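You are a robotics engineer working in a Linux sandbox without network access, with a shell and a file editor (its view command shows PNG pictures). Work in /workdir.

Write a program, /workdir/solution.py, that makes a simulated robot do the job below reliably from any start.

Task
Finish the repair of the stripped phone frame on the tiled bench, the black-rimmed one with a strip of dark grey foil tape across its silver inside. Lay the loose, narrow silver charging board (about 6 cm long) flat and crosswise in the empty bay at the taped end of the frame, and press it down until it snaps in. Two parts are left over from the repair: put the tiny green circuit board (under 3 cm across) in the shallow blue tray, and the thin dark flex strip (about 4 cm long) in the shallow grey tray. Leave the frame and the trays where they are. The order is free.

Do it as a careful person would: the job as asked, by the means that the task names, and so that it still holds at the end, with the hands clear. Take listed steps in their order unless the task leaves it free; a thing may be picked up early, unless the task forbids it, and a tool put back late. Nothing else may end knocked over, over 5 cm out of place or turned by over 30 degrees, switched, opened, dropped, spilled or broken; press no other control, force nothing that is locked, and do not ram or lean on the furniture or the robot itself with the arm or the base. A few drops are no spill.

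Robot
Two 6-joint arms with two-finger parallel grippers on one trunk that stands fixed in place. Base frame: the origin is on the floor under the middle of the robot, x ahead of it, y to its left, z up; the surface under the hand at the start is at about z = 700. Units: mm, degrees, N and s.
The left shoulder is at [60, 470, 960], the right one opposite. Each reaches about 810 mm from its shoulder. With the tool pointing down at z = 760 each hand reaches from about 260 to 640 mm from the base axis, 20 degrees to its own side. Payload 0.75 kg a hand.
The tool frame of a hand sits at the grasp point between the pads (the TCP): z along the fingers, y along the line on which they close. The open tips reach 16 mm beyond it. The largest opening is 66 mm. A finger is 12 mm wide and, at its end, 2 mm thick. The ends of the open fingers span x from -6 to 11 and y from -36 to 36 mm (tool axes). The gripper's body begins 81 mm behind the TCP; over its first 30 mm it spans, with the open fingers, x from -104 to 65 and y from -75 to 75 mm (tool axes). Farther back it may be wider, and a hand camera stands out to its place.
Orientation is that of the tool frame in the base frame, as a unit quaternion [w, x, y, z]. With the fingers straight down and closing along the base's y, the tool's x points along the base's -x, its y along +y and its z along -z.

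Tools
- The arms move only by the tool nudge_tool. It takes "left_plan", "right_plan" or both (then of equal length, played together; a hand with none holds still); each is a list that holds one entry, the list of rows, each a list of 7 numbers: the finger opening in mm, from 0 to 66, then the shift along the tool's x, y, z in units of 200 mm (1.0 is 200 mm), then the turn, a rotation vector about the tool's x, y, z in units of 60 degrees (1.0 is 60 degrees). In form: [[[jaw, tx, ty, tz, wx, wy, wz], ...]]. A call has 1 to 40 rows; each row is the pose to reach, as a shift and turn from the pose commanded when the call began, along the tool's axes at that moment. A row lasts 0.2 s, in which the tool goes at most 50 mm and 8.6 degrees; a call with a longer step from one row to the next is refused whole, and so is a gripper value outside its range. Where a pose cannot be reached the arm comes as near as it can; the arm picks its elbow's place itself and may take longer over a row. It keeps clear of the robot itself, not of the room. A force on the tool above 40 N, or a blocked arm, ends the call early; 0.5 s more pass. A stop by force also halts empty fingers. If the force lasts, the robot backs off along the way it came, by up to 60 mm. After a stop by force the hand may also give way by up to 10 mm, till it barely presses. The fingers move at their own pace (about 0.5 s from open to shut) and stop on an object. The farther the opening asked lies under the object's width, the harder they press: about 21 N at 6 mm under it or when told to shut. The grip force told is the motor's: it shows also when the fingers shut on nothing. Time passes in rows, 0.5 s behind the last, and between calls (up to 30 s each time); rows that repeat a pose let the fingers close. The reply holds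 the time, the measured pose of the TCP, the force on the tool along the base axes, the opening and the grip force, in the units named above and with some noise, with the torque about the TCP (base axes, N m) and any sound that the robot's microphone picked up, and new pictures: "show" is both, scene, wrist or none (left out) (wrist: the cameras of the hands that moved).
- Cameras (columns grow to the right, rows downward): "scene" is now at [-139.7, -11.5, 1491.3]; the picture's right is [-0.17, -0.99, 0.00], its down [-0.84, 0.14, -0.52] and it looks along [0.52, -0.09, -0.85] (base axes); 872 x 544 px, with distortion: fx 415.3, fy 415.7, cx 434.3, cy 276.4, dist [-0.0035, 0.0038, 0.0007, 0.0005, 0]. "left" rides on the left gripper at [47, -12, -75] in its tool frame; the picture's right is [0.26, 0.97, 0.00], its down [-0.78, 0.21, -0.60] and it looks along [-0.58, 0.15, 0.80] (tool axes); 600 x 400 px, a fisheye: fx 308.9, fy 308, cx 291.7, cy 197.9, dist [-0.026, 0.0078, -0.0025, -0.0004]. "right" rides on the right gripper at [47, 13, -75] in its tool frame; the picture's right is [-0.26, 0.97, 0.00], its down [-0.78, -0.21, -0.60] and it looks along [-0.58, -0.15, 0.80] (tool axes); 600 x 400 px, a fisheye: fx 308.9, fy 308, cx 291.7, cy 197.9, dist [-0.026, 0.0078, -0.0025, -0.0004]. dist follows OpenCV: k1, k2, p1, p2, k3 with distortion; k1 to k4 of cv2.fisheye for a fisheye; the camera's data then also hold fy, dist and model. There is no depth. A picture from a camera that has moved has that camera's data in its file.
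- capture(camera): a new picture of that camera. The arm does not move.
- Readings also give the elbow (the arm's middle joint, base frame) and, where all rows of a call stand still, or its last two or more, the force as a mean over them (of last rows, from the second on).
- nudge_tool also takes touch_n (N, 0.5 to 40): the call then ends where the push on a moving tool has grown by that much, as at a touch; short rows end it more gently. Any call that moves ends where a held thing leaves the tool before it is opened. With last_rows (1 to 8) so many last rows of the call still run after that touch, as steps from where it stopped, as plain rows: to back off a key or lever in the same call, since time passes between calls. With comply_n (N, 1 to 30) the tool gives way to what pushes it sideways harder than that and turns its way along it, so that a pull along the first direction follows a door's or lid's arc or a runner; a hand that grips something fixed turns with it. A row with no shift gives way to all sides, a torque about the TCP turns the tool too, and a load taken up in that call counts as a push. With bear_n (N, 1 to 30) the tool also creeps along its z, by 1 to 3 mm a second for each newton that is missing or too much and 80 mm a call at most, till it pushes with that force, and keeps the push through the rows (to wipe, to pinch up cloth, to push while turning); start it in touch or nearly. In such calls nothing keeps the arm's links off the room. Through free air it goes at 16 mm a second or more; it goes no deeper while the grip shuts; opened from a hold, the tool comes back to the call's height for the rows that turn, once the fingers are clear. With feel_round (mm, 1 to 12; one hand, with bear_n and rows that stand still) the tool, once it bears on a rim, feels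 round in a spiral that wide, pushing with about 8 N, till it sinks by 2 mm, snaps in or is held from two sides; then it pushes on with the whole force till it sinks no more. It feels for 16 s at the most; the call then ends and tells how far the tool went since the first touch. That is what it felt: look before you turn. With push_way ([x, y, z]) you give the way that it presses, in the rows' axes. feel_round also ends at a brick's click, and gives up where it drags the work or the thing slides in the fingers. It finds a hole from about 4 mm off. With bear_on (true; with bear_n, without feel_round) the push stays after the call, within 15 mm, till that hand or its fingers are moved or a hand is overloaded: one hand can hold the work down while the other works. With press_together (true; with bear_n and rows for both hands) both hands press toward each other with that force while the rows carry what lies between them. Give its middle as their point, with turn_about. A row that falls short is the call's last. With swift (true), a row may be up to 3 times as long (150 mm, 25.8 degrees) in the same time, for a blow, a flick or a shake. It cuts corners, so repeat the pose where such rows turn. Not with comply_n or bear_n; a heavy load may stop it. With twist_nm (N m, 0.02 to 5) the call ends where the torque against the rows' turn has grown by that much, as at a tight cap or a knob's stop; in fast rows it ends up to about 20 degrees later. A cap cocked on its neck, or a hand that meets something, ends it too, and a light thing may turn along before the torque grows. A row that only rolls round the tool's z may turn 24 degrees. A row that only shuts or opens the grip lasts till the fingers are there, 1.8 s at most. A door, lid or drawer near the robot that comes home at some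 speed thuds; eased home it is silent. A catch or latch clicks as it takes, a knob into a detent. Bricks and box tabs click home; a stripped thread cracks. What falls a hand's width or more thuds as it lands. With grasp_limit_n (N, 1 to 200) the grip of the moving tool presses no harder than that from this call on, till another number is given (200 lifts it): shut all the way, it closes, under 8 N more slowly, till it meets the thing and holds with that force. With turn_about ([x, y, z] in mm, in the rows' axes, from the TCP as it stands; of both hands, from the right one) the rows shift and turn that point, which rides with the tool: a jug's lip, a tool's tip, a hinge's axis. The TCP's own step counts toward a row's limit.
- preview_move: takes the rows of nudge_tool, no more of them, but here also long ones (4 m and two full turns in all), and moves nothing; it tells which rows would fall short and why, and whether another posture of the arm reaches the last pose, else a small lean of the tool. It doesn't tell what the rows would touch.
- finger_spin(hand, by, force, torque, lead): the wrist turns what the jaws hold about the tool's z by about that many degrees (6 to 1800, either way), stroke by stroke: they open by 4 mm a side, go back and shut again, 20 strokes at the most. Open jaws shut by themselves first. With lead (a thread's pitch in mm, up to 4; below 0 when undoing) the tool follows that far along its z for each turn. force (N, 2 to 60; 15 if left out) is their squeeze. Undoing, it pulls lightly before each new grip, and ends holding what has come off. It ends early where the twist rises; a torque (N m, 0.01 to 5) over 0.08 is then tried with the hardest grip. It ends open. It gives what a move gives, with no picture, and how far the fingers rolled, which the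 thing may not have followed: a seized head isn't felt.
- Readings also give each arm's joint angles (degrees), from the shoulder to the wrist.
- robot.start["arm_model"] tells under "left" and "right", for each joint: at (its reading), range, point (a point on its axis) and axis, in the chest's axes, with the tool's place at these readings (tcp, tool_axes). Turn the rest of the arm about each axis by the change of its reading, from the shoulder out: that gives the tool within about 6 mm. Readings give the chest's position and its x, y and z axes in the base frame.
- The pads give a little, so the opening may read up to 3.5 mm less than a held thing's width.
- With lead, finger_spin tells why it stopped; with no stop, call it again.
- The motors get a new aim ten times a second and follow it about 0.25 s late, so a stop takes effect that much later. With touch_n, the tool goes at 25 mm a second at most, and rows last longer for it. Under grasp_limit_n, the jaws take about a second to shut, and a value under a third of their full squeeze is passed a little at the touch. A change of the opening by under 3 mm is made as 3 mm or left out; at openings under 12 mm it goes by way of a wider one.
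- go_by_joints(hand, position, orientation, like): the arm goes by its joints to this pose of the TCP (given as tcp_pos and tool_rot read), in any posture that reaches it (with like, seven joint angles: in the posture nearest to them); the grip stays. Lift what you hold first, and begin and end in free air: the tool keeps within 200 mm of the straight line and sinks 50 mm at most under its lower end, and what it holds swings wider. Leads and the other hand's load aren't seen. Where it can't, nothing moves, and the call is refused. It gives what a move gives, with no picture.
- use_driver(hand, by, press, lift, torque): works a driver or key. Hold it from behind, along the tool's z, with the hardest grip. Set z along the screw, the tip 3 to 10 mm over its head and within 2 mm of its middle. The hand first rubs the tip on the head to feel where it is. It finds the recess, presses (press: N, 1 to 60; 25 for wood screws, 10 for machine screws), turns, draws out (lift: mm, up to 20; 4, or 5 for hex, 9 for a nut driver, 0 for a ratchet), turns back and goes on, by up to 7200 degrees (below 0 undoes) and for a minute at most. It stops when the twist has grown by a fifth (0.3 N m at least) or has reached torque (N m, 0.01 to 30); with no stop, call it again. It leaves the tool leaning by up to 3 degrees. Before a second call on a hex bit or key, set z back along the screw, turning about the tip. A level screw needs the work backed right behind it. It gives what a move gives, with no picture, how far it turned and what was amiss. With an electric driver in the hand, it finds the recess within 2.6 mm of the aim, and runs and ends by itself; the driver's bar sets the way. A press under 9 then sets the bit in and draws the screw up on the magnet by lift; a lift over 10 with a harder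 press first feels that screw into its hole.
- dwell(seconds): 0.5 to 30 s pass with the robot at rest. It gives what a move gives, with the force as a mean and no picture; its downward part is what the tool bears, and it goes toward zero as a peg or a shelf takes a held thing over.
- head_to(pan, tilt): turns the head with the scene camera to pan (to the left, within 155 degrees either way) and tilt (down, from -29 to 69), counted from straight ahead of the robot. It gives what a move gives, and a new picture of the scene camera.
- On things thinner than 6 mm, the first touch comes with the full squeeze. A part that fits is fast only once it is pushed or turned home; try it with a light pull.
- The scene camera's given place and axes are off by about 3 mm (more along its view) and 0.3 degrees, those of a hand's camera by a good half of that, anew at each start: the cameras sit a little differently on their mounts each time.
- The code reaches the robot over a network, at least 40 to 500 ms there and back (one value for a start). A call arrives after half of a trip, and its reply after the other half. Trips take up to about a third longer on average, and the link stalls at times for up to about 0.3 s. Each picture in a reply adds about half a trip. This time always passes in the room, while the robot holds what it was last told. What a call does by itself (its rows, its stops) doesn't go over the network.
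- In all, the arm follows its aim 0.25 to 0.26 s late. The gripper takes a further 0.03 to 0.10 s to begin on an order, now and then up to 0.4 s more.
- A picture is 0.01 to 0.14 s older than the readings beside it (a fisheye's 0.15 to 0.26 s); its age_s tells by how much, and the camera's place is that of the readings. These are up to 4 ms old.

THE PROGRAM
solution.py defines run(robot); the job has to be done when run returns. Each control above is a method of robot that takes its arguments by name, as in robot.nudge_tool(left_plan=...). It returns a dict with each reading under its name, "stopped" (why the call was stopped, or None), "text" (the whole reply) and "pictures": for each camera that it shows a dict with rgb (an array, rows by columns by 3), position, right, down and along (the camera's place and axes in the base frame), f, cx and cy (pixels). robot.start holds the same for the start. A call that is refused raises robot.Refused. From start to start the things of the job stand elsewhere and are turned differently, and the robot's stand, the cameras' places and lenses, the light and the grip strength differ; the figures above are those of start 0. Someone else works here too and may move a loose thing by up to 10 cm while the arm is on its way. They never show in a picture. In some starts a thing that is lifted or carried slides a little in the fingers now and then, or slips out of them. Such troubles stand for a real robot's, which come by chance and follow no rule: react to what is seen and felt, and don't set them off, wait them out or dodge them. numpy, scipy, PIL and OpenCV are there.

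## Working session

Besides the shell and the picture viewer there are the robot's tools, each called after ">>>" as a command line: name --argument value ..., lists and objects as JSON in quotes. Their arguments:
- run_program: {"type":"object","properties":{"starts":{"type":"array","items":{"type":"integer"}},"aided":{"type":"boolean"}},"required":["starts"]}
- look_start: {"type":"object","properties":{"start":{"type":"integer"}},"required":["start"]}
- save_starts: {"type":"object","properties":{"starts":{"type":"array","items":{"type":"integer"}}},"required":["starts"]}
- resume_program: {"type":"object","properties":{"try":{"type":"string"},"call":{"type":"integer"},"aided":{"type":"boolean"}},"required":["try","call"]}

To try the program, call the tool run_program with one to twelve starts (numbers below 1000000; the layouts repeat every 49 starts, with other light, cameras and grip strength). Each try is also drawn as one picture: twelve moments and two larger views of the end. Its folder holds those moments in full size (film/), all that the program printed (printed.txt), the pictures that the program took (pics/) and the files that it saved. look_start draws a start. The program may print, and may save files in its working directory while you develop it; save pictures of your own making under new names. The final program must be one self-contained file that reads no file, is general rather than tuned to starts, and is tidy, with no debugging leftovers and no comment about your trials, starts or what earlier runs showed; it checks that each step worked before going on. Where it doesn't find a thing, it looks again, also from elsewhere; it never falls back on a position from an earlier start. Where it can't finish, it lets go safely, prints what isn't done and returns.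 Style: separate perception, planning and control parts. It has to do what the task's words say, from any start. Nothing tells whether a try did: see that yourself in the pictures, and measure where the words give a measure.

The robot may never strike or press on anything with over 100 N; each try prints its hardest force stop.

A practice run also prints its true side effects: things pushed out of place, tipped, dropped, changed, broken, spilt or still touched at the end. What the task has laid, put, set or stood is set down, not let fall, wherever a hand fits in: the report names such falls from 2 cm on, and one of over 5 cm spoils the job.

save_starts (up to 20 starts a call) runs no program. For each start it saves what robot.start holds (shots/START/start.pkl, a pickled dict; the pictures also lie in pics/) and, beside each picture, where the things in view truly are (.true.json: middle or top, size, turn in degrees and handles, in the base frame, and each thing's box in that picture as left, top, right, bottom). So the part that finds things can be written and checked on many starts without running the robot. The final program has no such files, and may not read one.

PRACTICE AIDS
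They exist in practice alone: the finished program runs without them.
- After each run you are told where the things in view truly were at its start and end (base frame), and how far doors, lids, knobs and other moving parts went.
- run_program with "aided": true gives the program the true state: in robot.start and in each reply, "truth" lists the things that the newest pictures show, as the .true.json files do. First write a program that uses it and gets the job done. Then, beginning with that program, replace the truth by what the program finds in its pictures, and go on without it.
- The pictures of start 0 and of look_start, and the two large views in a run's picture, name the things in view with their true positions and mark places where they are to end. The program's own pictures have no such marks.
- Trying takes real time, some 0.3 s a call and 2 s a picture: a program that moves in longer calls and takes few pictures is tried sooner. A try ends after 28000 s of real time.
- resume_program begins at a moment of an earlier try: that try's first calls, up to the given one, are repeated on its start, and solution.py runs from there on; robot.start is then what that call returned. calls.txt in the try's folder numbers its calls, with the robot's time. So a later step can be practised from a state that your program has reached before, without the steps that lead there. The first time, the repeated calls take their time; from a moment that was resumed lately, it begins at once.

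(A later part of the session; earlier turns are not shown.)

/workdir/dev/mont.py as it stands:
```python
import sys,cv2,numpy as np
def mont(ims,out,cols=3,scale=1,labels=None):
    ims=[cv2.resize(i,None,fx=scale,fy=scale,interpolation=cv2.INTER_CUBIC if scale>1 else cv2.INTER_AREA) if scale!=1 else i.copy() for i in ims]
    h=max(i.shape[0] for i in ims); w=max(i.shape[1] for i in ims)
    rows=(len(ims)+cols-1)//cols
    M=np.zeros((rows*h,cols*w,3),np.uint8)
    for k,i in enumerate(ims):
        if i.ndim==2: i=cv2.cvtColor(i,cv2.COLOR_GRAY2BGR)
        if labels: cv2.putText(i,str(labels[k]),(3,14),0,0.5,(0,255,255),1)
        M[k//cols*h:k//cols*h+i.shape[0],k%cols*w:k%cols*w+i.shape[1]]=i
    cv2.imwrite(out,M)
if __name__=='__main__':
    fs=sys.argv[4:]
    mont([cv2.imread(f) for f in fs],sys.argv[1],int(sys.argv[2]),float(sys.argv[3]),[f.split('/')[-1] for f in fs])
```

```bash
cd /workdir && cat src/g_job.py; cat dev/dbg.py; cat dev/e18.py dev/e16.py dev/main.py
```

```text
# ------------------------------------------------------------------ the job

SIDES = {"left": 1, "right": -1}
WIDE = 66.0
ATTEMPTS = 6   # at each of the three parts
SHOVES = 14    # to get a thin part over the bench's edge


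class Job:
    """The steps of the repair, each checked by what the cameras and the fingers tell."""

    def __init__(self, robot):
        self.robot, self.world = robot, World()
        self.arms = {side: Arm(robot, side) for side in SIDES}
        self.chains = {side: arm.chain for side, arm in self.arms.items()}
        self.failed = {part: [] for part in GRIPS}
        self.carried = None   # the hold on the part in hand, and a safe place to lay it down
        for arm in self.arms.values():
            arm.engage()

    # ---- getting about

    def travel(self, arm, tip, rot):
        """Go to a pose over whatever lies between, and no higher than need be with a part in hand."""
        points, pace, ignore = hand_points(max(arm.jaw, arm.gap)), 20.0, ()
        height = 14 if np.linalg.norm(tip - arm.tip) < 80 else 70
        if self.carried and self.carried[0].side == arm.side:
            hold, source = self.carried
            at, facing = hold.pose(source)
            load = (source.shape.corners() @ yawed(source.yaw).T + source.origin - at) @ facing
            points, height, pace, ignore = np.vstack([points, load]), min(height, 22), 10.0, (source.shape.thing,)
        for corner, facing in plan_travel(self.world, arm.chain, arm.joints, tip, rot, height, points, ignore):
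            if not arm.is_at(corner, facing, 4.0, 4.0):
                arm.move(corner, facing, pace if np.linalg.norm(corner - arm.tip) > 40 else 7.0)

    def hover(self, arm, tip, rot):
        """Go to a pose, open the fingers as wide as there is room for, and take a picture."""
        rooms = {jaw: self.world.room(tip + hand_points(jaw) @ rot.T) for jaw in (WIDE, 45.0, 30.0, 15.0)}
        jaw = next(jaw for jaw, room in rooms.items() if room >= min(6.0, rooms[15.0]))
        arm.jaw = min(arm.jaw, jaw)
        self.travel(arm, tip, rot)
        arm.jaw = jaw
        return arm.look()

    def park(self, arm):
        """Take a hand out of the other one's way and out of the head camera's view."""
        spot = np.array([380.0, SIDES[arm.side] * 260.0, BENCH_Z + 340])
        if np.linalg.norm(arm.tip - spot) > 30:
            if arm.tip[2] < BENCH_Z + 160:
                arm.move(np.r_[arm.tip[:2], BENCH_Z + 170], arm.rot, 20.0)
            arm.move(spot, hand_rotation(0), 30.0)

    def take_turn(self, side):
        for other in self.arms.values():
            if other.side != side:
                self.park(other)
        return self.arms[side]

    # ---- finding things

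    def overview(self, pan=0.0):
        """Look over the bench with the head camera; give each thing's likely places."""
        for arm in self.arms.values():
            self.park(arm)
        picture = Picture(self.robot.head_to(pan=pan, tilt=54.0)["pictures"]["scene"])
        self.world.cans = find_cans(picture) or self.world.cans
        likely = survey(picture)
        for shape, places in likely.items():
            if places and (shape in LARGE or shape not in self.world.places):
                self.world.note(places[0])
        return likely

    def see(self, arm, shape, radius, picture=None, ground=BENCH):
        """Find a thing again in the hand's picture, within radius of where it was."""
        picture, known = picture or arm.look(), self.world.places[shape]
        if shape is BOARD and known.z > BENCH_Z and self.world.on_frame(known):
            self.see(arm, FRAME, 25, picture)
            place = arm.eye.locate_on_frame(picture, known, min(radius, 40))
        else:
            place = arm.eye.locate(picture, known, radius, self.world.is_free, ground)
        if place is None:
            raise Lost(shape)
        self.world.note(place)
        trace("saw", place, terr(arm, place))
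        return place

    def hints(self, shape):
        """Where to look for a lost thing: where it was, where the head camera suggests, then everywhere."""
        if shape in self.world.places:
            yield self.world.places[shape]
        for pan in (0.0, 20.0):
            yield from self.overview(pan)[shape][:2]
        for y, x in product((-320, -160, 0, 160, 320), (300, 480)):
            yield Place(shape, x, y, 0.0)

    def find(self, shape):
        """Search for a thing until a hand's camera shows it."""
        for hint in self.hints(shape):
            arm = self.take_turn("left" if hint.y > 0 else "right")
            picture = self.hover(arm, *plan_view(self.world, arm.chain, hint.origin))
            grounds = [(BENCH_Z + TRAY_FLOOR, tray.paint[-1][1]) for tray in TRAYS
                       if shape not in LARGE and tray in self.world.places and self.world.places[tray].clearance(hint.origin) < 60]
            for z, ground in [(BENCH_Z, BENCH), *grounds]:
                place = arm.eye.locate(picture, replace(hint, z=z), 130, self.world.is_free, ground)
                if place is not None:
                    self.world.note(place)
                    trace("found", place, terr(arm, place))
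                    return
        raise Trouble(f"the {shape.name} is nowhere to be seen")

    def find_edge(self, side):
        """Look for the bench's front edge with a hand's camera, unless it is known."""
        for y in (180.0, 260.0, 100.0):
            if self.world.edge is None:
                arm = self.take_turn(side)
                picture = self.hover(arm, np.array([285.0, SIDES[side] * y, BENCH_Z + 90]), hand_rotation(0.0, -35.0))
                nearest = min([self.world.places[shape].x - 40 for shape in LARGE if shape in self.world.places] + [400.0])
                self.world.edge = arm.eye.bench_edge(picture, 170.0, nearest)
        if self.world.edge is None:
            raise Trouble("the bench's front edge is nowhere to be seen")

    # ---- taking and setting down

    def approach(self, part, goals, ignore):
        """Bring the best hand over a part; give its hold, the goal, and whether that is only a stop on the way."""
        for _ in range(4):
            planned = self.world.places[part]
            cost, hold, goal = plan_transfer(self.world, self.chains, planned, goals, ignore, self.failed[part])
            relay = hold is None
            if relay:
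                self.find_edge(plan_side(self.chains, planned))
                stops = relay_goals(self.world, self.chains, part, goals, ignore)
                cost, hold, goal = plan_transfer(self.world, self.chains, planned, stops, (), self.failed[part])
            if hold is None:
                raise Trouble(f"neither hand can take the {part.name} to its place")
            trace("PLAN", cost, relay, hold, goal)
            arm = self.take_turn(hold.side)
            tip, rot = hold.pose(planned)
            place = self.see(arm, part, 130, self.hover(arm, tip + 40 * UP, rot))
            if distance(place, planned) < 25 and abs(wrap(place.yaw - planned.yaw)) < 15:
                return hold, goal, relay
        raise Trouble(f"the {part.name} does not stay in its place")

    def close_in(self, part, hold):
        """From above a part, bring the open fingers down around it by sight."""
        arm = self.arms[hold.side]
        arm.jaw = hold.jaw
        tip, rot = hold.pose(self.world.places[part])
        arm.move(tip + 6 * UP, rot, 4.0)
        for _ in range(4):
            tip, rot = hold.pose(self.see(arm, part, 6))
            if arm.is_at(tip + 5 * UP, rot, 0.9, 1.8):
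                break
            arm.settle(tip + 5 * UP, rot, 0.6, 1.2)
        arm.touch_down(tip - 1.5 * UP, rot)
        trace("down", arm.tip - tip, turn_vector(arm.rot @ rot.T), arm.force)

    def holding(self):
        hold = self.carried[0]
        arm = self.arms[hold.side]
        return arm.squeeze > 2.5 and max(arm.jaw + 0.3, hold.grip.width - 3.5) < arm.gap < hold.grip.width + 3

    def check_grip(self):
        arm = self.arms[self.carried[0].side]
        trace("grip", arm.gap, arm.squeeze, tinfo(arm, self.carried[1].shape))
        if not self.holding():
            raise Trouble(f"the fingers do not hold the {self.carried[1].shape.name}")

    def pick(self, part, goals, ignore=()):
        """Pinch a part where it lies, with a hold that suits one of the goals; by way of a stop on the bench if need be."""
        for _ in range(3):
            hold, goal, relay = self.approach(part, goals, ignore)
            arm, (tip, rot) = self.arms[hold.side], hold.pose(self.world.places[part])
            self.see(arm, part, 12, self.hover(arm, tip + 16 * UP, rot))
            self.close_in(part, hold)
            self.failed[part].append(hold)
            self.carried = (hold, self.world.places[part])
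            arm.grip(max(0.0, hold.grip.width - (6.0 if part is BOARD else 3.0)))
            self.check_grip()
            arm.rise(12.0, 3.0)
            self.check_grip()
            self.failed[part].pop()
            if not relay:
                return goal
            self.set_down(goal)
        raise Trouble(f"neither hand can take the {part.name} to its place")

    def set_down(self, goal):
        """Lay the part in hand down at goal and let go."""
        hold = self.carried[0]
        arm, (tip, rot) = self.arms[hold.side], hold.pose(goal)
        self.travel(arm, tip + 14 * UP, rot)
        self.check_grip()
        arm.touch_down(tip - 5.5 * UP, rot, 3.0)
        trace("set down", arm.tip - tip, arm.force, tinfo(arm, goal.shape))
        arm.rise(2.0, 1.0)   # so that the opening fingers do not drag a tray along
        self.world.note(goal)
        self.let_go()

    def let_go(self, rise=30.0):
        hold, self.carried = self.carried[0], None
        arm = self.arms[hold.side]
        arm.play([arm.resting(arm.joints)] * 2)
        arm.grip(hold.jaw)
        arm.rise(rise, 5.0)

    # ---- the left-over parts

    def inspect_near_edge(self, planner, part, expected):
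        """See the edge and a part near it in one picture. Where it is expected, the part may be too much in the shade."""
        arm = self.take_turn(planner.side)
        planner.choose_lean(arm.eye.read_pose)
        picture = self.hover(arm, *planner.view(self.world.places[part]))
        for first in (True, False):
            edge = arm.eye.bench_edge(picture, self.world.edge - 22, self.world.edge + 22)
            if edge is None:
                self.world.edge = None
                raise Trouble("the bench's front edge is not where it was")
            self.world.edge = edge
            if first:
                try:
                    self.see(arm, part, 12, picture.inside(edge))
                except Lost:
                    trace("UNSEEN", tinfo(arm, part))
                    if not expected:
                        raise
        trace("EDGE", self.world.edge, "lean", planner.lean, "inside", self.world.places[part].x - self.world.edge, tinfo(arm, part))

    def shove(self, part, shove, look):
        """Turn a part between loose fingers or drag it under shut ones; with look, see it again just before."""
        hold, goal = shove.hold, shove.goal
        arm, place = self.take_turn(hold.side), self.world.places[part]
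        trace("SHOVE", hold, goal)
        if look:
            tip, rot = hold.pose(place)
            seen = self.see(arm, part, 20, self.hover(arm, tip + 14 * UP, rot))
            if seen.shape is not place.shape or distance(seen, place) > 8 or abs(wrap(seen.yaw - place.yaw)) > 12:
                return
            place = seen
        tip, rot = hold.pose(place)
        arm.jaw = hold.jaw if shove.gap else 0.0
        arm.move(tip + 6 * UP, rot, 4.0)
        arm.settle(tip + 5 * UP, rot, 0.7, 2.0)
        arm.touch_down(tip - 2 * UP, rot)
        trace("down", arm.tip - tip, turn_vector(arm.rot @ rot.T), arm.force)
        if shove.gap:
            arm.grip(shove.gap)
            arm.twist(shove.sweep)
            arm.grip(hold.jaw)
        else:
            start = arm.tip
            arm.slide(start + goal.origin - place.origin, rot, 4.0)
            goal = Place(place.shape, *(place.origin + arm.tip - start)[:2], place.yaw)
            trace("touch z", arm.tip[2] - tip[2])
            arm.eye.correct(2, np.clip(tip[2] - arm.tip[2], -3.0, 3.0), 0.3)
        self.world.note(goal)
        arm.rise(14.0)
        trace("shoved", goal, terr(arm, goal))

    def work_to_edge(self, planner, part):
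        """Shove a thin part, looking after each shove, till it juts squarely over the bench's edge."""
        arm, place = self.take_turn(planner.side), self.world.places[part]
        planner.choose_lean(arm.eye.read_pose)
        self.see(arm, part, 130, self.hover(arm, np.r_[max(place.x, 265.0), place.y, BENCH_Z + 45], hand_rotation(0.0, -12.0)))
        outward = False
        for count in range(SHOVES):
            if planner.is_near(self.world.places[part]):
                self.inspect_near_edge(planner, part, outward)
            elif count:
                self.see(arm, part, 25, self.hover(arm, arm.tip, arm.rot))
            place = self.world.places[part]
            if place.shape not in OVERHANGS:
                raise Trouble(f"the {part.name} stands on its edge")
            shove = planner.next_step(place, count < 5)
            if shove is None:
                return
            arm, outward = self.arms[shove.hold.side], shove.goal.x < planner.waiting_x - 10
            self.shove(part, shove, not outward and place.x > self.world.edge + 25)
        raise Trouble(f"the {part.name} does not come to lie right at the bench's edge")

    def take_at_edge(self, planner, part):
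        """Pinch the end of a part that juts over the edge, and bring it back over the bench."""
        place = self.world.places[part]
        hold = planner.bite(place)
        arm, (tip, rot) = self.arms[hold.side], hold.pose(place)
        arm.jaw = hold.jaw
        arm.move(tip + 8 * UP, rot, 4.0)
        arm.settle(tip + 7 * UP, rot, 0.6, 1.5)
        arm.move(tip + 0.3 * UP, rot, 1.5)
        arm.settle(tip, rot, 0.9, 0.5)
        trace("BITE", arm.miss(tip, rot), arm.force, tinfo(arm, part))
        if not arm.is_at(tip, rot, 2.5, 1.2):
            raise Trouble("the fingers do not get down beside the bench's edge")
        carry = replace(hold, grip=replace(hold.grip, z=0.0), lean=max(hold.lean, -15.0))
        self.carried = (carry, replace(place, x=max(planner.waiting_x, 265.0)))
        arm.grip(hold.grip.width - 3.0)
        self.check_grip()
        arm.rise(BITE + 4.0, 2.0)
        arm.move(hold.pose(self.carried[1])[0] + (BITE + 7.0) * UP, rot, 8.0)
        self.check_grip()

    def in_tray(self, part, tray):
        return self.world.places[tray].clearance(self.world.places[part].origin) < -12

    def sort(self, part, tray):
        """Put a left-over part in its tray."""
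        if self.in_tray(part, tray):
            return
        place, goals = self.world.places[part], tray_goals(part, self.world.places[tray])
        if place.shape in OVERHANGS and place.z == BENCH_Z:
            planner = EdgePlanner(self.world, self.chains, plan_side(self.chains, self.world.places[tray]), tray)
            self.find_edge(planner.side)
            self.work_to_edge(planner, part)
            self.take_at_edge(planner, part)
            goal = plan_goal(self.world, self.chains[planner.side], *self.carried, goals, (part,))[1]
            if goal is None:
                raise Trouble(f"the {tray.name} is out of reach")
        else:
            goal = self.pick(part, goals)
        arm = self.arms[self.carried[0].side]
        self.set_down(goal)
        self.see(arm, part, 40, self.hover(arm, arm.tip, arm.rot), tray.paint[-1][1])
        if not self.in_tray(part, tray):
            raise Trouble(f"the {part.name} is not in the {tray.name}")

    # ---- the charging board

    def lay_board(self):
        """Take the charging board by its socket, bring it over the catches by sight and push it in."""
        self.pick(BOARD, [(0.0, bay_place(self.world.places[FRAME]))], (FRAME,))
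        hold, source = self.carried
        arm, (tip, rot) = self.arms[hold.side], hold.pose(source)
        level, offset = rot.T @ yawed(source.yaw), rot.T @ (source.origin - tip)   # the board in the tool's axes

        def sight(picture):
            """The board's shift and turn in the fingers, in its own plane."""
            facing, at = arm.rot @ level, arm.tip + arm.rot @ offset
            pose = arm.eye.track_board(picture, poses_near(facing @ yawed(twist), at + facing @ shift, 4), 1.0)
            if pose is None:
                raise Trouble("the charging board does not show in the hand")
            return (pose[1] - at) @ facing * [1, 1, 0], yaw_of(facing.T @ pose[0])

        def over_bay(height):
            bay = bay_place(self.world.places[FRAME])
            facing = yawed(bay.yaw - twist) @ level.T
            return bay.origin + height * UP - facing @ (offset + level @ shift), facing

        shift, twist = np.zeros(3), 0.0
        shift, twist = sight(arm.look())
        self.travel(arm, *over_bay(22))
        for radius, height in ((25, 12.0), (10, 6.0), *[(5, 5.5)] * 6):
            picture = arm.look()
            self.check_grip()
            shift, twist = sight(picture)
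            self.see(arm, FRAME, radius, picture)
            trace("over bay", shift, twist, arm.miss(*over_bay(0)), tr(arm))
            if radius > 5:
                arm.move(*over_bay(height), 4.0)
            elif arm.is_at(*over_bay(height), 0.5, 1.5):
                break
            else:
                arm.settle(*over_bay(height), 0.35, 1.2)
        arm.touch_down(*over_bay(0.5))
        trace("laid", arm.miss(*over_bay(0)), arm.force, tr(arm))
        arm.press(24.0)
        trace("pressed", arm.miss(*over_bay(0)), arm.force, tr(arm))
        self.world.note(bay_place(self.world.places[FRAME]))
        self.let_go(16.0)
        return arm

    def touch(self, arm, tip, rot):
        """Set the shut fingertips down on a point."""
        arm.jaw = 0.0
        arm.move(tip + 9 * UP, rot, 6.0)
        arm.settle(tip + 8 * UP, rot, 0.8, 2.0)
        arm.touch_down(tip - 3 * UP, rot, 2.5)

    def press_end(self, grips):
        """Press one end of the charging board under its catch; tell how high it then stands over its seat."""
        hold, beside = plan_press(self.world, self.chains, bay_place(self.world.places[FRAME]), grips,
                                  lambda side, tip, rot: self.arms[side].miss(tip, rot))
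        arm = self.take_turn(hold.side)
        tip, rot = hold.pose(bay_place(self.world.places[FRAME]))
        bay = bay_place(self.see(arm, FRAME, 25, self.hover(arm, tip + 16 * UP, rot)))
        self.touch(arm, *beside.pose(bay))
        floor = arm.miss(*beside.pose(bay))[2]
        arm.rise(12.0)
        self.touch(arm, *hold.pose(bay))
        trace("on end", hold, beside.grip.x, beside.grip.y, floor, floor - arm.miss(*hold.pose(bay))[2], arm.force, tr(arm))
        arm.press(28.0)
        height = floor - arm.miss(*hold.pose(bay))[2]
        trace("pressed end", height, arm.miss(*hold.pose(bay))[:2], arm.force, tr(arm))
        arm.rise(14.0)
        return height

    def fit_board(self):
        """Lay the charging board in the bay and press it home."""
        arm = self.lay_board()
        place = self.see(arm, BOARD, 10, self.hover(arm, arm.tip, arm.rot))
        trace("inspect", bay_place(self.world.places[FRAME]).local(place.origin), wrap(place.yaw - self.world.places[FRAME].yaw - 90), tr(arm))
        for grips in BOARD_ENDS:
            self.press_end(grips)

    # ---- the whole

    def recover(self):
        """Lay down what is still in hand where it came from, and get the hands off the bench."""
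        if self.carried and self.holding():
            self.set_down(self.carried[1])
        elif self.carried:
            hold, source = self.carried
            self.world.note(replace(source, x=self.arms[hold.side].tip[0], y=self.arms[hold.side].tip[1]))
            self.let_go()
        for arm in self.arms.values():
            if arm.tip[2] < BENCH_Z + 12:
                arm.rise(20.0)

    def carry_out(self, step, *things):
        """Do a step, looking afresh and trying again where it fails; give what went wrong last, if it never worked."""
        lost = [shape for shape in things if shape not in self.world.places]
        for _ in range(ATTEMPTS):
            try:
                self.recover()
                while lost:
                    self.find(lost[0])
                    del lost[0]
                step()
                return None
            except (Trouble, self.robot.Refused) as trouble:
                trace("TROUBLE", repr(trouble))
                lost, reason = lost or [getattr(trouble, "shape", things[0])], str(trouble)
        return reason


def work(robot):
    job = Job(robot)
    job.overview()
    steps = {"the flex strip is not in the grey tray": (lambda: job.sort(STRIP, GREY_TRAY), STRIP, GREY_TRAY),
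             "the green board is not in the blue tray": (lambda: job.sort(GREEN, BLUE_TRAY), GREEN, BLUE_TRAY),
             "the charging board is not snapped in": (job.fit_board, BOARD, FRAME)}
    for failure, step in steps.items():
        reason = job.carry_out(*step)
        if reason:
            print(f"Not done: {failure} ({reason}).")
    job.recover()
    for arm in job.arms.values():
        job.park(arm)
import pickle as _pk
np.set_printoptions(precision=2, suppress=True, linewidth=200)
LOG=[]
def trace(*a):
    a=[round(float(x),2) if isinstance(x,(float,np.floating)) else (f'{x.shape.name}({x.x:.1f},{x.y:.1f},{x.yaw:.1f})' if isinstance(x,Place) else x) for x in a]
    print(f'[{len(LOG)}]',*a,file=open('say.txt','a'))
def truth(r,name):
    for t in r.get('truth',[]):
        if t['name']==name: return t
class Spy:
    def __init__(s,robot): s._r=robot; s.start=robot.start; s.Refused=robot.Refused; LOG.append(('start',None,robot.start))
    def __getattr__(s,n):
        f=getattr(s._r,n)
        def g(**kw):
            r=f(**kw); LOG.append((n,kw,r))
            if r.get('stopped'): trace('STOPPED',r['stopped'])
            extra=[l for l in r.get('text','').split('\n') if 'sound' in l or 'click' in l or 'heard' in l]
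            if extra: trace('SOUND',extra)
            return r
        return g
def dump(): _pk.dump(LOG,open('log.pkl','wb'))
def tr(A):
    t=truth(A.reply,'charging board'); f=truth(A.reply,'stripped phone frame')
    c=[(x['name'][:4],x['now']) for x in A.reply.get('truth',[]) if 'catch' in x['name']]
    if not(t and f): return c
    d=(np.array(t['centre'])-f['centre'])@yawed(f['yaw'])
    return f"T {d[0]+62.5:.1f} {d[1]:.1f} z{t['foot_top_z']} yaw{wrap(t['yaw']-f['yaw'],180)} tilt{t['tilt']} {c}"
TNAME={STRIP:'black flex strip',GREEN:'small circuit board',BOARD:'charging board',FRAME:'stripped phone frame',BLUE_TRAY:'blue board tray',GREY_TRAY:'grey scrap tray'}
YO={STRIP:-22,GREEN:-6,BOARD:90}
def tinfo(A,shape):
    t=truth(A.reply,TNAME[shape.thing])
    return '' if not t else f"T({t['centre'][0]},{t['centre'][1]},{t['centre'][2]},y{wrap(t['yaw']+YO.get(shape.thing,0)):.0f},t{t['tilt']})"
def terr(A,p):
    t=truth(A.reply,TNAME[p.shape.thing])
    if not t: return ''
    return f"err({p.x-t['centre'][0]:.1f},{p.y-t['centre'][1]:.1f},{wrap(p.yaw-t['yaw']-YO.get(p.shape.thing,0)):.0f})"+('' if p.shape is p.shape.thing else ' VARIANT')
def run(robot):
    robot=Spy(robot)
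    try:
        job=Job(robot); job.overview()
        globals()['ATTEMPTS']=2
        print(job.carry_out(job.fit_board,BOARD,FRAME))
        job.recover()
        for arm in job.arms.values(): job.park(arm)
    finally: dump()
def run(robot):
    robot=Spy(robot)
    try:
        job=Job(robot); job.overview()
        globals()['ATTEMPTS']=3
        for part,tray in ((STRIP,GREY_TRAY),(GREEN,BLUE_TRAY)):
            print(part.name, job.carry_out(lambda: job.sort(part,tray),part,tray))
        job.recover()
        for arm in job.arms.values(): job.park(arm)
    finally: dump()
def run(robot):
    robot=Spy(robot)
    try: work(robot)
    finally: dump()
```

```bash
cd /workdir && ls runs | tail -8; cat dev/say.sh; cat dev/calls.py; dev/say.sh 030_0 | cut -c1-230 | head -120
```

```text
028_start0
028_start14
028_start19
029_start0
029_start4
030_start0
030_start3
030_start4
#!/bin/sh
# say.sh RUN_START [grep -v pattern]
d=$(python3 -c "import glob;a='$1'.split('_');print(sorted(glob.glob(f'/workdir/runs/{int(a[0]):03d}_'+(f'start{a[1]}' if len(a)>1 else '*')))[0])")
grep -v "${2:-survey\|likeness\|\] move\|locate\|settled\|creep\|\] edge\|\] down}" $d/say.txt | sed -e 's/np.float64(\([^)]*\))/\1/g' -e 's/\([0-9]\.[0-9]\)[0-9]\{3,\}/\1/g' -e "s/Hold(side='\(.\)[a-z]*', grip=Grip(x=[^,]*, y=[^,]*, z=[^,]*, yaw=\([^,]*\), width=\([^,]*\),[^)]*)/\1 g\2 w\3/" -e 's/  */ /g' | cut -c1-170
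from S import *
L=load(sys.argv[1]); side=sys.argv[2]
for i in range(int(sys.argv[3]),int(sys.argv[4])):
    n,kw,r=L[i]; rows=(kw or {}).get(side+'_plan',[[]])[0]
    t=[x for x in r.get('truth',[]) if x['name']==(sys.argv[5] if len(sys.argv)>5 else 'black flex strip')]
    print(i+1,n[:5],len(rows),rows[-1][0] if rows else '',r[side+'_tcp_pos'],'F',r[side+'_force'],'g',r[side+'_finger_gap'],r[side+'_finger_force'],t and (t[0]['centre'],t[0]['yaw'],t[0]['tilt']),r.get('heard'),(r.get('stopped') or '')[:50])
[6] PLAN 10.43 False l g90.0 w8.2, flip=0.0, lean=-10) charging board(426.5,5.9,90.0)
[9] saw charging board(472.4,78.3,8.0) err(2.4,-1.7,8)
[12] saw charging board(472.8,78.0,7.9) err(2.8,-2.0,8)
[14] saw charging board(472.7,78.4,8.0) err(2.7,-1.6,8)
[17] saw charging board(472.7,78.6,7.8) err(2.7,-1.4,8)
[19] grip 7.8 13.9 T(471.0,79.0,702.0,y0,t0)
[20] grip 7.8 14.2 T(471.0,79.0,713.0,y0,t0)
[21] track (array([ 0.21, 0.16, -0.42, 0.32, 0.19, 0.26]), 0.8, 0.8)
[25] grip 7.8 13.7 T(430.0,5.0,731.0,y83,t4)
[25] track (array([-0.08, 0. , -0.54, -0.51, -0.68, -0.12]), 0.8, 0.6)
[25] saw phone frame(497.7,10.7,4.5) err(-2.3,7.7,7)
[25] over bay [ 0.13 0.16 -0. ] 0.14 [ 7.49 0.06 -27.25 -0.48 -0. 4.12] T -7.5 -0.4 z[727.0, 735.0] yaw-5.0 tilt4 [('near', -0.0), ('far ', -0.0)]
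[27] grip 7.8 13.8 T(439.0,4.0,720.0,y88,t4)
[27] track (array([ 2.04, -0.04, -0.19, 0.69, -1.14, 0.1 ]), 0.8, 0.7)
[27] saw phone frame(497.2,10.0,4.4) err(-2.8,7.0,6)
[27] over bay [ 0.17 0.13 -0. ] 0.23 [ -1.2 0.88 -16.81 -0.25 -0.15 -0.14] T 1.5 -1.1 z[716.0, 724.0] yaw0.0 tilt4 []
[29] grip 7.8 14.2 T(438.0,3.0,710.0,y87,t4)
[29] track (array([ 0.04, 0.02, -0.24, 1.52, -0.39, 0.11]), 0.8, 0.7)
[29] saw phone frame(497.5,10.7,4.6) err(-2.5,7.7,7)
[29] over bay [ 0.21 0.15 -0. ] 0.33 [-0.37 1.79 -6.46 -0.25 -0.01 0.08] T 0.5 -2.2 z[706.0, 713.0] yaw-1.0 tilt4 [('far ', -0.0)]
[38] grip 7.8 13.3 T(438.0,4.0,709.0,y87,t6)
[38] track (array([ 0.04, 0.07, -0.08, 0.92, -1.7 , 0.06]), 0.8, 0.7)
[38] saw phone frame(498.5,8.9,6.6) err(-1.5,7.9,8)
[38] over bay [ 0.25 0.22 -0. ] 0.38 [ 0.19 -3.55 -4.73 -0.07 0.01 2.23] T 0.5 1.9 z[704.0, 713.0] yaw-2.0 tilt6 [('near', -0.0)]
[39] STOPPED stopped in row 4 (left hand): the held thing left the tool; the commanded pose is now the measured one
[40] TROUBLE Trouble('the left arm was stopped: stopped in row 4 (left hand): the held thing left the tool; the commanded pose is now the measured one')
[53] found charging board(513.5,105.8,21.0) err(73.5,106.8,-67)
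[53] PLAN 18.12 False l g90.0 w8.2, flip=0.0, lean=-15) charging board(426.5,2.9,90.0)
[56] TROUBLE Lost('the charging board is not where it was')
```

```bash
cd /workdir/dev && python3 calls.py 030_0 left 24 40 'charging board' | cut -c1-200; cd ..; for s in 3 4; do dev/say.sh 030_$s 'survey\|likeness\|locate\|track\|grip' | cut -c1-190| sed -n '5,60p'; done
```

```text
25 nudge 1 2.1999999999999993 [418.4, 5.7, 748.2] F [5.3, -6.4, -2.6] g 7.8 13.7 ([430.0, 5.0, 731.0], -7.0, 4) None 
26 nudge 10 2.1999999999999993 [426.4, 4.2, 737.3] F [-14.0, 16.7, 0.7] g 7.8 14.2 ([438.0, 4.0, 720.0], -2.0, 4) None 
27 nudge 1 2.1999999999999993 [426.6, 4.0, 737.6] F [-11.9, 15.3, 0.1] g 7.8 13.8 ([439.0, 4.0, 720.0], -2.0, 4) None 
28 nudge 8 2.1999999999999993 [426.0, 3.7, 727.3] F [9.7, -13.0, -2.6] g 7.8 14.0 ([438.0, 3.0, 710.0], -3.0, 4) None 
29 nudge 1 2.1999999999999993 [426.0, 3.7, 727.2] F [8.6, -10.7, -2.8] g 7.8 14.2 ([438.0, 3.0, 710.0], -3.0, 4) None 
30 nudge 7 2.1999999999999993 [425.7, 4.3, 726.6] F [0.5, -1.8, -3.0] g 7.8 13.7 ([437.0, 3.0, 709.0], -3.0, 3) None 
31 nudge 7 2.1999999999999993 [425.3, 5.5, 726.1] F [-5.3, 5.4, -1.0] g 7.8 13.4 ([437.0, 4.0, 708.0], -3.0, 3) None 
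32 nudge 7 2.1999999999999993 [425.5, 5.3, 724.4] F [7.9, -10.2, -4.2] g 7.8 13.9 ([437.0, 4.0, 707.0], -3.0, 3) None 
33 nudge 7 2.1999999999999993 [425.2, 6.0, 725.0] F [-4.0, 5.2, -2.1] g 7.8 13.3 ([437.0, 5.0, 707.0], -3.0, 3) None 
34 nudge 7 2.1999999999999993 [426.1, 5.1, 727.0] F [4.7, -7.4, -3.4] g 7.8 14.0 ([438.0, 4.0, 709.0], -3.0, 3) None 
35 nudge 7 2.1999999999999993 [424.8, 6.9, 723.1] F [6.0, -8.8, -4.2] g 7.8 13.3 ([436.0, 6.0, 706.0], -3.0, 6) None 
36 nudge 7 2.1999999999999993 [425.1, 6.4, 725.0] F [-7.4, 9.1, -1.7] g 7.8 13.3 ([437.0, 5.0, 707.0], -3.0, 6) None 
37 nudge 7 2.1999999999999993 [426.8, 4.9, 725.9] F [12.3, -16.3, -3.2] g 7.8 14.2 ([438.0, 4.0, 709.0], -3.0, 6) None 
38 nudge 1 2.1999999999999993 [426.7, 5.1, 725.8] F [10.6, -14.9, -4.1] g 7.8 13.3 ([438.0, 4.0, 709.0], -3.0, 6) None 
39 nudge 7 2.1999999999999993 [429.1, -0.2, 730.6] F [9.9, -13.3, -0.9] g 1.2 0.1 ([440.0, -1.0, 706.0], -2.0, 10) None stopped in row 4 (left hand): the held thing left 
40 go_by 0  [427.8, 1.5, 726.7] F [1.6, -2.8, 4.3] g 1.2 0.1 ([440.0, -1.0, 706.0], -2.0, 10) None 
[9] saw charging board(370.4,177.6,357.7) err(0.4,-2.4,-2)
[10] move left [370.56 181.59 717.73] miss [ 1. -0.35 0.23]
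[11] saw charging board(369.9,178.2,357.5) err(-0.1,-1.8,-2)
[12] move left [370.03 182.22 707.73] miss [-0.82 0.14 -0.05]
[13] saw charging board(369.2,178.1,357.4) err(-0.8,-1.9,-3)
[14] down [ 1.42 -1.07 1.18] [-0.13 -0.25 0.03] [ 2.79 -1.99 6.19]
[16] move left [370.63 180.97 714.81] miss [-0.21 0.4 -0.5 ]
[18] move left [370.4 181.46 722. ] miss [1.13 0.16 0.44]
[20] move left [361.98 38.98 725.23] miss [ 1.11 -1.03 2.26]
[21] saw phone frame(426.0,18.8,340.5) err(1.0,-5.2,-3)
[21] over bay [ 0.18 0.13 -0. ] 0.07 [ 0.04 3.16 -22.99 -0.72 -0.9 -3.23] T 1.7 -2.9 z[723.0, 728.0] yaw3.0 tilt1 []
[22] move left [363.39 40.73 715.23] miss [0.92 0.56 0.27]
[23] saw phone frame(425.2,18.7,340.5) err(0.2,-5.3,-3)
[23] over bay [ 0.11 0.04 -0. ] -0.08 [ -2.05 -0.28 -12.7 -0.19 -0.12 0.04] T 1.8 0.3 z[713.0, 717.0] yaw0.0 tilt0 []
[24] move left [362.5 40.71 709.23] miss [ 0.2 -1.09 1.12]
[25] saw phone frame(425.0,18.3,340.6) err(0.0,-5.7,-2)
[25] over bay [-0.01 -0.07 -0. ] -0.25 [-0.53 0.86 -7.31 0.09 0.03 0.1 ] T 1.1 -1.0 z[708.0, 712.0] yaw0.0 tilt1 [('far ', -0.0)]
[33] settled 7 [ 0.25 1.13 -0.73 0.33 0.11 0.22]
[34] saw phone frame(423.3,19.2,340.1) err(0.3,-5.8,-3)
[34] over bay [-0.01 -0.1 -0. ] -0.26 [-1.45 2.4 -6.19 0.34 0.01 0.02] T 2.4 -1.7 z[707.0, 711.0] yaw0.0 tilt1 [('far ', -0.0)]
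[36] settled 2 [-0.14 -0.22 0.52 -0.01 -0.05 -0.21]
[37] saw phone frame(422.8,19.4,339.8) err(-0.2,-5.6,-2)
[37] over bay [ 0.22 0.12 -0. ] 0.09 [-0.39 0.12 -5.22 0.04 -0.12 -0.99] T 0.5 -0.2 z[705.0, 710.0] yaw1.0 tilt1 [('far ', -0.0)]
[41] settled 4 [ 0.03 -0.21 -0.52 -0.1 -0.06 0.28]
[42] saw phone frame(422.7,19.4,339.7) err(-0.3,-5.6,-2)
[42] over bay [ 0.15 -0. -0. ] 0.17 [-0.04 -0.05 -6. -0.1 -0.08 0.2 ] T -0.4 -0.5 z[706.0, 711.0] yaw0.0 tilt1 [('far ', -0.0)]
[43] laid [-1.19 0.49 -3.63 0.05 0.13 0.2 ] [-5.34 7.78 2.95] T -0.1 -0.3 z[704.0, 708.0] yaw-1.0 tilt1 [('far ', 0.4)]
[44] press 10.0 [-5.29 7.87 10.16] 705.53 T -0.4 0.6 z[702.0, 709.0] yaw-1.0 tilt6 [('far ', 0.9)]
[45] SOUND ['heard: snap']
[45] press 17.0 [-1.63 3.23 18.84] 703.43 T 0.5 -0.2 z[701.0, 706.0] yaw0.0 tilt3 [('far ', 0.2)]
[46] pressed [ 0.56 -0.87 -0.2 -0.22 -0.06 0.31] [-2.4 3.5 2.4] T 0.2 0.8 z[701.0, 706.0] yaw0.0 tilt3 [('far ', 0.2)]
[49] move left [359.74 43.14 719.93] miss [-0.22 0.65 -0.31]
[50] saw phone frame(420.6,18.0,340.2) err(-0.4,-6.0,-3)
[50] saw charging board(361.8,39.4,69.9) err(0.8,-2.6,-2)
[50] inspect [0.33 0.15 0.19] -0.33 T -0.1 -0.3 z[702.0, 706.0] yaw-1.0 tilt0 [('far ', -0.0), ('near', -0.0)]
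[51] move left [357.59 12.88 719.18] miss [ 0.49 -2.06 1.01]
[52] saw phone frame(422.4,18.4,340.5) err(1.4,-5.6,-3)
[53] move left [334.83 21.67 709.43] miss [-0.14 0.56 -0.71]
[53] settled 0 [ 0.14 -0.56 -0.29 -0.04 0.09 -0.23]
[55] move left [335.29 20.33 712.32] miss [ 0.1 0.11 -1.7 ]
[56] move left [359.34 12.99 712.18] miss [ 0.35 -0.99 0.94]
[57] settled 1 [ 0.35 -0.24 -0.84 -0.04 0.09 -0.23]
[59] press 10.0 [ 3.52 -6.42 11.8 ] 703.32 T -0.4 0.6 z[702.0, 706.0] yaw-1.0 tilt0 [('near', -0.0), ('far ', -0.0)]
[60] press 17.0 [ 4.73 -7.31 22.12] 703.33 T -0.4 0.6 z[702.0, 706.0] yaw-1.0 tilt0 [('near', -0.0), ('far ', -0.0)]
[61] press 21.7 [-0.57 1.48 27.3 ] 703.33 T -0.4 0.6 z[702.0, 706.0] yaw-1.0 tilt0 [('near', -0.0), ('far ', -0.0)]
[62] pressed end 0.14 [0.19 0.69] [ 3.4 -6.1 4.4] T -0.4 0.6 z[702.0, 706.0] yaw-1.0 tilt0 [('near', -0.0), ('far ', -0.0)]
[63] move left [359.15 12.3 717.21] miss [-0.79 1.54 0.3 ]
[64] move left [376.7 62.01 719.18] miss [-1.18 0.71 -1.88]
[65] saw phone frame(419.3,18.9,339.9) err(-1.7,-5.1,-3)
[66] move left [382. 84.6 709.43] miss [-0.28 0.54 -1.9 ]
[66] settled 0 [ 0.28 -0.54 0.9 0.01 0.06 0.19]
[68] move left [382.55 84.61 712.84] miss [-1.02 0.85 -1.11]
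[69] move left [374.11 63. 712.18] miss [-0.05 1.06 1.27]
[73] settled 4 [-0.26 0.53 0.13 0.04 0.17 -0.15]
[75] press 10.0 [ 2.96 -4.38 11.02] 703.67 T -0.1 -0.3 z[702.0, 706.0] yaw-1.0 tilt0 [('far ', -0.0)]
[76] press 17.0 [ 6.74 -8.78 20.65] 703.67 T -0.1 -0.3 z[702.0, 706.0] yaw-1.0 tilt0 [('far ', -0.0)]
[9] saw charging board(421.4,127.9,1.3) err(1.4,-2.1,1)
[10] move left [421.27 131.91 718.15] miss [-1.27 0.93 0.69]
[11] saw charging board(420.8,128.9,1.2) err(0.8,-1.1,1)
[12] move left [420.73 132.88 708.15] miss [-0.08 0.02 0.95]
[13] saw charging board(420.5,129.2,1.2) err(0.5,-0.8,1)
[17] settled 4 [-0.06 -0.44 -0.83 0.02 -0.14 0.05]
[18] saw charging board(420.5,129.3,1.2) err(0.5,-0.7,1)
[19] down [ 1.47 -1.32 1. ] [-0.38 -0.31 -0.05] [ 3.47 -2.88 1.53]
[21] move left [421.82 132.03 715.06] miss [-0.57 -0.22 0.11]
[23] move left [453.76 67.32 725.65] miss [-0.23 0.6 0.6 ]
[24] saw phone frame(446.9,3.4,263.4) err(0.9,-0.6,0)
[24] over bay [ 0.26 1.44 -0. ] 0.05 [ 0.32 0.12 -22.2 -1.55 0.05 2.45] T -0.0 0.4 z[723.0, 727.0] yaw-3.0 tilt0 []
[25] move left [454.03 68.02 715.65] miss [-2.29 0.47 -1.05]
[26] saw phone frame(446.8,3.4,263.4) err(0.8,-0.6,0)
[26] over bay [ 0.28 1.43 -0. ] 0.09 [ 2.01 -0.18 -11.02 -0.42 -0.26 -0.07] T 0.2 -1.6 z[711.0, 716.0] yaw0.0 tilt1 [('far ', -0.0)]
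[27] move left [453.95 68.11 709.65] miss [ 0.49 -2.24 4.01]
[28] saw phone frame(447.0,3.4,263.3) err(1.0,-0.6,0)
[28] over bay [ 0.28 1.34 -0. ] 0.28 [ -0.24 2.19 -10.05 0.28 0.09 -0.17] T 2.0 0.6 z[710.0, 715.0] yaw0.0 tilt2 []
[36] settled 7 [ 0.8 -0.34 0.99 -0.17 -0.25 0.26]
[37] saw phone frame(446.7,3.4,263.4) err(0.7,-0.6,0)
[37] over bay [ 0.23 1.37 -0. ] 0.22 [ 0.39 -0.36 -4.76 -0.26 -0.38 0.37] T 0.1 -0.6 z[705.0, 710.0] yaw-1.0 tilt2 [('far ', -0.0)]
[45] settled 7 [-0.68 0.11 -0.08 0.02 0.16 0.16]
[46] saw phone frame(446.7,4.3,263.7) err(0.7,-0.7,1)
[46] over bay [ 0.13 1.41 -0. ] 0.04 [-1.09 1.12 -5.77 0.05 0.08 0.69] T 1.0 0.5 z[706.0, 711.0] yaw-1.0 tilt2 []
[50] settled 4 [-0.27 -0.06 -0.94 -0.29 -0.28 -0.01]
[51] saw phone frame(446.5,4.4,263.7) err(0.5,-0.6,1)
[51] over bay [ 0.16 1.39 -0. ] 0.03 [-0.66 0.33 -6.68 -0.3 -0.3 -0.01] T -0.0 0.4 z[707.0, 712.0] yaw0.0 tilt2 []
[59] settled 7 [-0.14 0.42 -0.61 0.04 0.01 0.05]
[60] saw phone frame(445.8,6.2,264.3) err(0.8,-0.8,0)
[60] over bay [ 0.1 1.39 -0. ] -0.0 [-1.48 2.43 -6.41 0.03 -0.01 0.68] T 3.0 1.8 z[707.0, 712.0] yaw-1.0 tilt2 [('near', -0.0)]
[68] settled 7 [ 0.12 -0.23 0.62 -0.2 0.02 -0.13]
[69] saw phone frame(444.6,7.2,264.6) err(0.6,-0.8,1)
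[69] over bay [ 0.28 1.37 -0. ] 0.26 [-1.56 0.84 -4.75 -0.24 0.05 -0.03] T 1.0 1.6 z[705.0, 711.0] yaw0.0 tilt3 [('near', -0.0)]
[71] settled 2 [ 0.25 -0.19 0.76 -0.35 -0.34 0.08]
[72] laid [-0.85 0.48 -3.37 -0.09 0.05 0.05] [-0.29 0.08 4.18] T 1.1 0.6 z[703.0, 710.0] yaw0.0 tilt4 [('near', -0.0)]
[73] press 10.0 [-7.29 5.76 10.88] 705.91 T 0.1 0.5 z[701.0, 710.0] yaw0.0 tilt6 [('near', 0.1)]
[74] press 17.0 [ 1.26 -1.2 19.42] 704.8 T 0.1 0.5 z[701.0, 710.0] yaw0.0 tilt5 [('near', -0.0)]
[75] SOUND ['heard: snap']
[75] press 20.66 [ 8.23 -7.16 22.81] 702.38 T 0.1 0.5 z[701.0, 706.0] yaw0.0 tilt4 [('near', 0.0)]
[76] pressed [ 0.14 -0.93 1.08 -0.51 -0.14 0.39] [-6.8 5.9 2.1] T -0.9 0.4 z[701.0, 706.0] yaw0.0 tilt4 [('near', 0.0)]
[79] move left [450.55 72.97 719.38] miss [ 0.18 -0.52 -1.09]
[80] saw phone frame(441.4,9.0,264.6) err(0.4,-0.0,1)
[80] saw charging board(447.5,71.3,-4.9) err(0.5,-0.7,1)
[80] inspect [0.32 0.12 0.29] 0.43 T -0.8 -0.6 z[702.0, 706.0] yaw0.0 tilt0 [('far ', -0.0), ('near', -0.0)]
[81] move left [420.85 68.79 719.18] miss [ 0. -1.04 -0.79]
[82] saw phone frame(441.8,9.3,264.8) err(0.8,0.3,1)
[83] move left [398.11 71.19 709.43] miss [-0. 0.27 -0.69]
[83] settled 0 [ 0. -0.27 -0.31 -0.05 -0.03 -0.1 ]
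[85] move left [398.88 70.64 712.15] miss [ 0.02 -0.04 -0.19]
[86] move left [421.02 69.1 712.18] miss [ 0.3 -0. 1.09]
[89] settled 3 [-0.56 0.53 -0.79 0.29 0.28 0.05]
[91] press 10.0 [-6.06 5.73 10.16] 702.85 T 0.1 0.5 z[702.0, 706.0] yaw0.0 tilt0 [('near', -0.0)]
[92] press 17.0 [ 7.03 -6.35 19.33] 702.34 T 0.1 0.5 z[701.0, 706.0] yaw0.0 tilt1 [('near', -0.0)]
[93] press 23.94 [-0.31 0.24 28.21] 702.25 T 0.1 0.5 z[701.0, 706.0] yaw0.0 tilt1 [('near', -0.0)]
[94] pressed end -0.25 [-0.56 0.16] [ 8. -8.2 2.7] T 0.1 0.5 z[702.0, 706.0] yaw0.0 tilt0 [('near', -0.0)]
[95] move left [421.57 68.94 716.65] miss [ 0.45 -0.72 0.21]
```

```bash
cd /workdir/dev && cat S.py; cat lg.py; ls
```

```text
# offline access to the sources
import sys,glob,pickle
sys.path.insert(0,'/workdir/dev')
import types
_m=types.ModuleType('sol'); sys.modules['sol']=_m
_src=''.join(open(f).read() for f in sorted(glob.glob('/workdir/src/[a-z]_*.py')))
exec(compile(_src,'/workdir/dev/_all.py','exec'),_m.__dict__); open('/workdir/dev/_all.py','w').write(_src)
_m.trace=lambda *a:None
from sol import *
from lg import load,rundir,pics
from mont import mont
np.set_printoptions(precision=2,suppress=True,linewidth=220)
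def truth(r,name):
    for t in r.get('truth',[]):
        if t['name']==name: return t
def draw(pic,place,col=(0,0,255),im=None,s=1):
    if im is None: im=cv2.resize(pic.rgb[:,:,::-1],None,fx=s,fy=s,interpolation=cv2.INTER_CUBIC)
    pts,_=place.shape.edges(place.local(pic.eye))
    px=pic.pixels(pts@yawed(place.yaw).T+place.origin)
    for p,ok in zip(px,pic.shows(px)):
        cv2.circle(im,tuple((((p+0.5)*s-0.5)*16).astype(int)),12,col if ok else (128,128,128),-1,cv2.LINE_AA,4)
    return im
import json
TN={'black flex strip':STRIP,'small circuit board':GREEN,'charging board':BOARD,'stripped phone frame':FRAME,'blue board tray':BLUE_TRAY,'grey scrap tray':GREY_TRAY}
YOFF={'black flex strip':-22,'small circuit board':-6,'charging board':90}
def shot(s):
    T={}
    for f in glob.glob(f'/workdir/shots/{s}/pics/*.true.json'):
        d=json.load(open(f)); d=d if isinstance(d,list) else d.get('things',d)
        for t in d: T[t['name']]=t
    return pickle.load(open(f'/workdir/shots/{s}/start.pkl','rb')),T
import pickle,sys,cv2,numpy as np,glob
sys.path.insert(0,'/workdir/dev')
from mont import mont
def rundir(run):
    a=str(run).split('_')
    return sorted(glob.glob(f'/workdir/runs/{int(a[0]):03d}_'+(f'start{a[1]}' if len(a)>1 else '*')))[0]
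def load(run):
    d=rundir(run)
    return pickle.load(open(d+'/log.pkl','rb'))
def pics(run):
    out=[]
    for tag,side,r in load(run):
        for c,p in r.get('pictures',{}).items(): out.append((tag,c,p,r))
    return out
if __name__=='__main__':
    P=pics(sys.argv[1]); idx=[int(a) for a in sys.argv[4:]] or range(len(P))
    mont([P[i][2]['rgb'][:,:,::-1] for i in idx],'/workdir/pics/a.png',int(sys.argv[2]),float(sys.argv[3]),[f'{i} {P[i][0]}' for i in idx])
S.py
_all.py
ba.py
base.py
calls.py
cam.py
course.py
dbg.py
e1.py
e10.py
e11.py
e12.py
e13.py
e14.py
e15.py
e16.py
e17.py
e18.py
e2.py
e3.py
e4.py
e5.py
e6.py
e7.py
e8.py
e9.py
ed.py
ed2.py
edge.py
fit.py
h.py
jm.py
kin.py
lg.py
main.py
mont.py
mv.py
rect.py
say.sh
t.py
t2.py
t3.py
t4.py
t5.py
t6.py
tmp.pkl
trials.py
views.py
```

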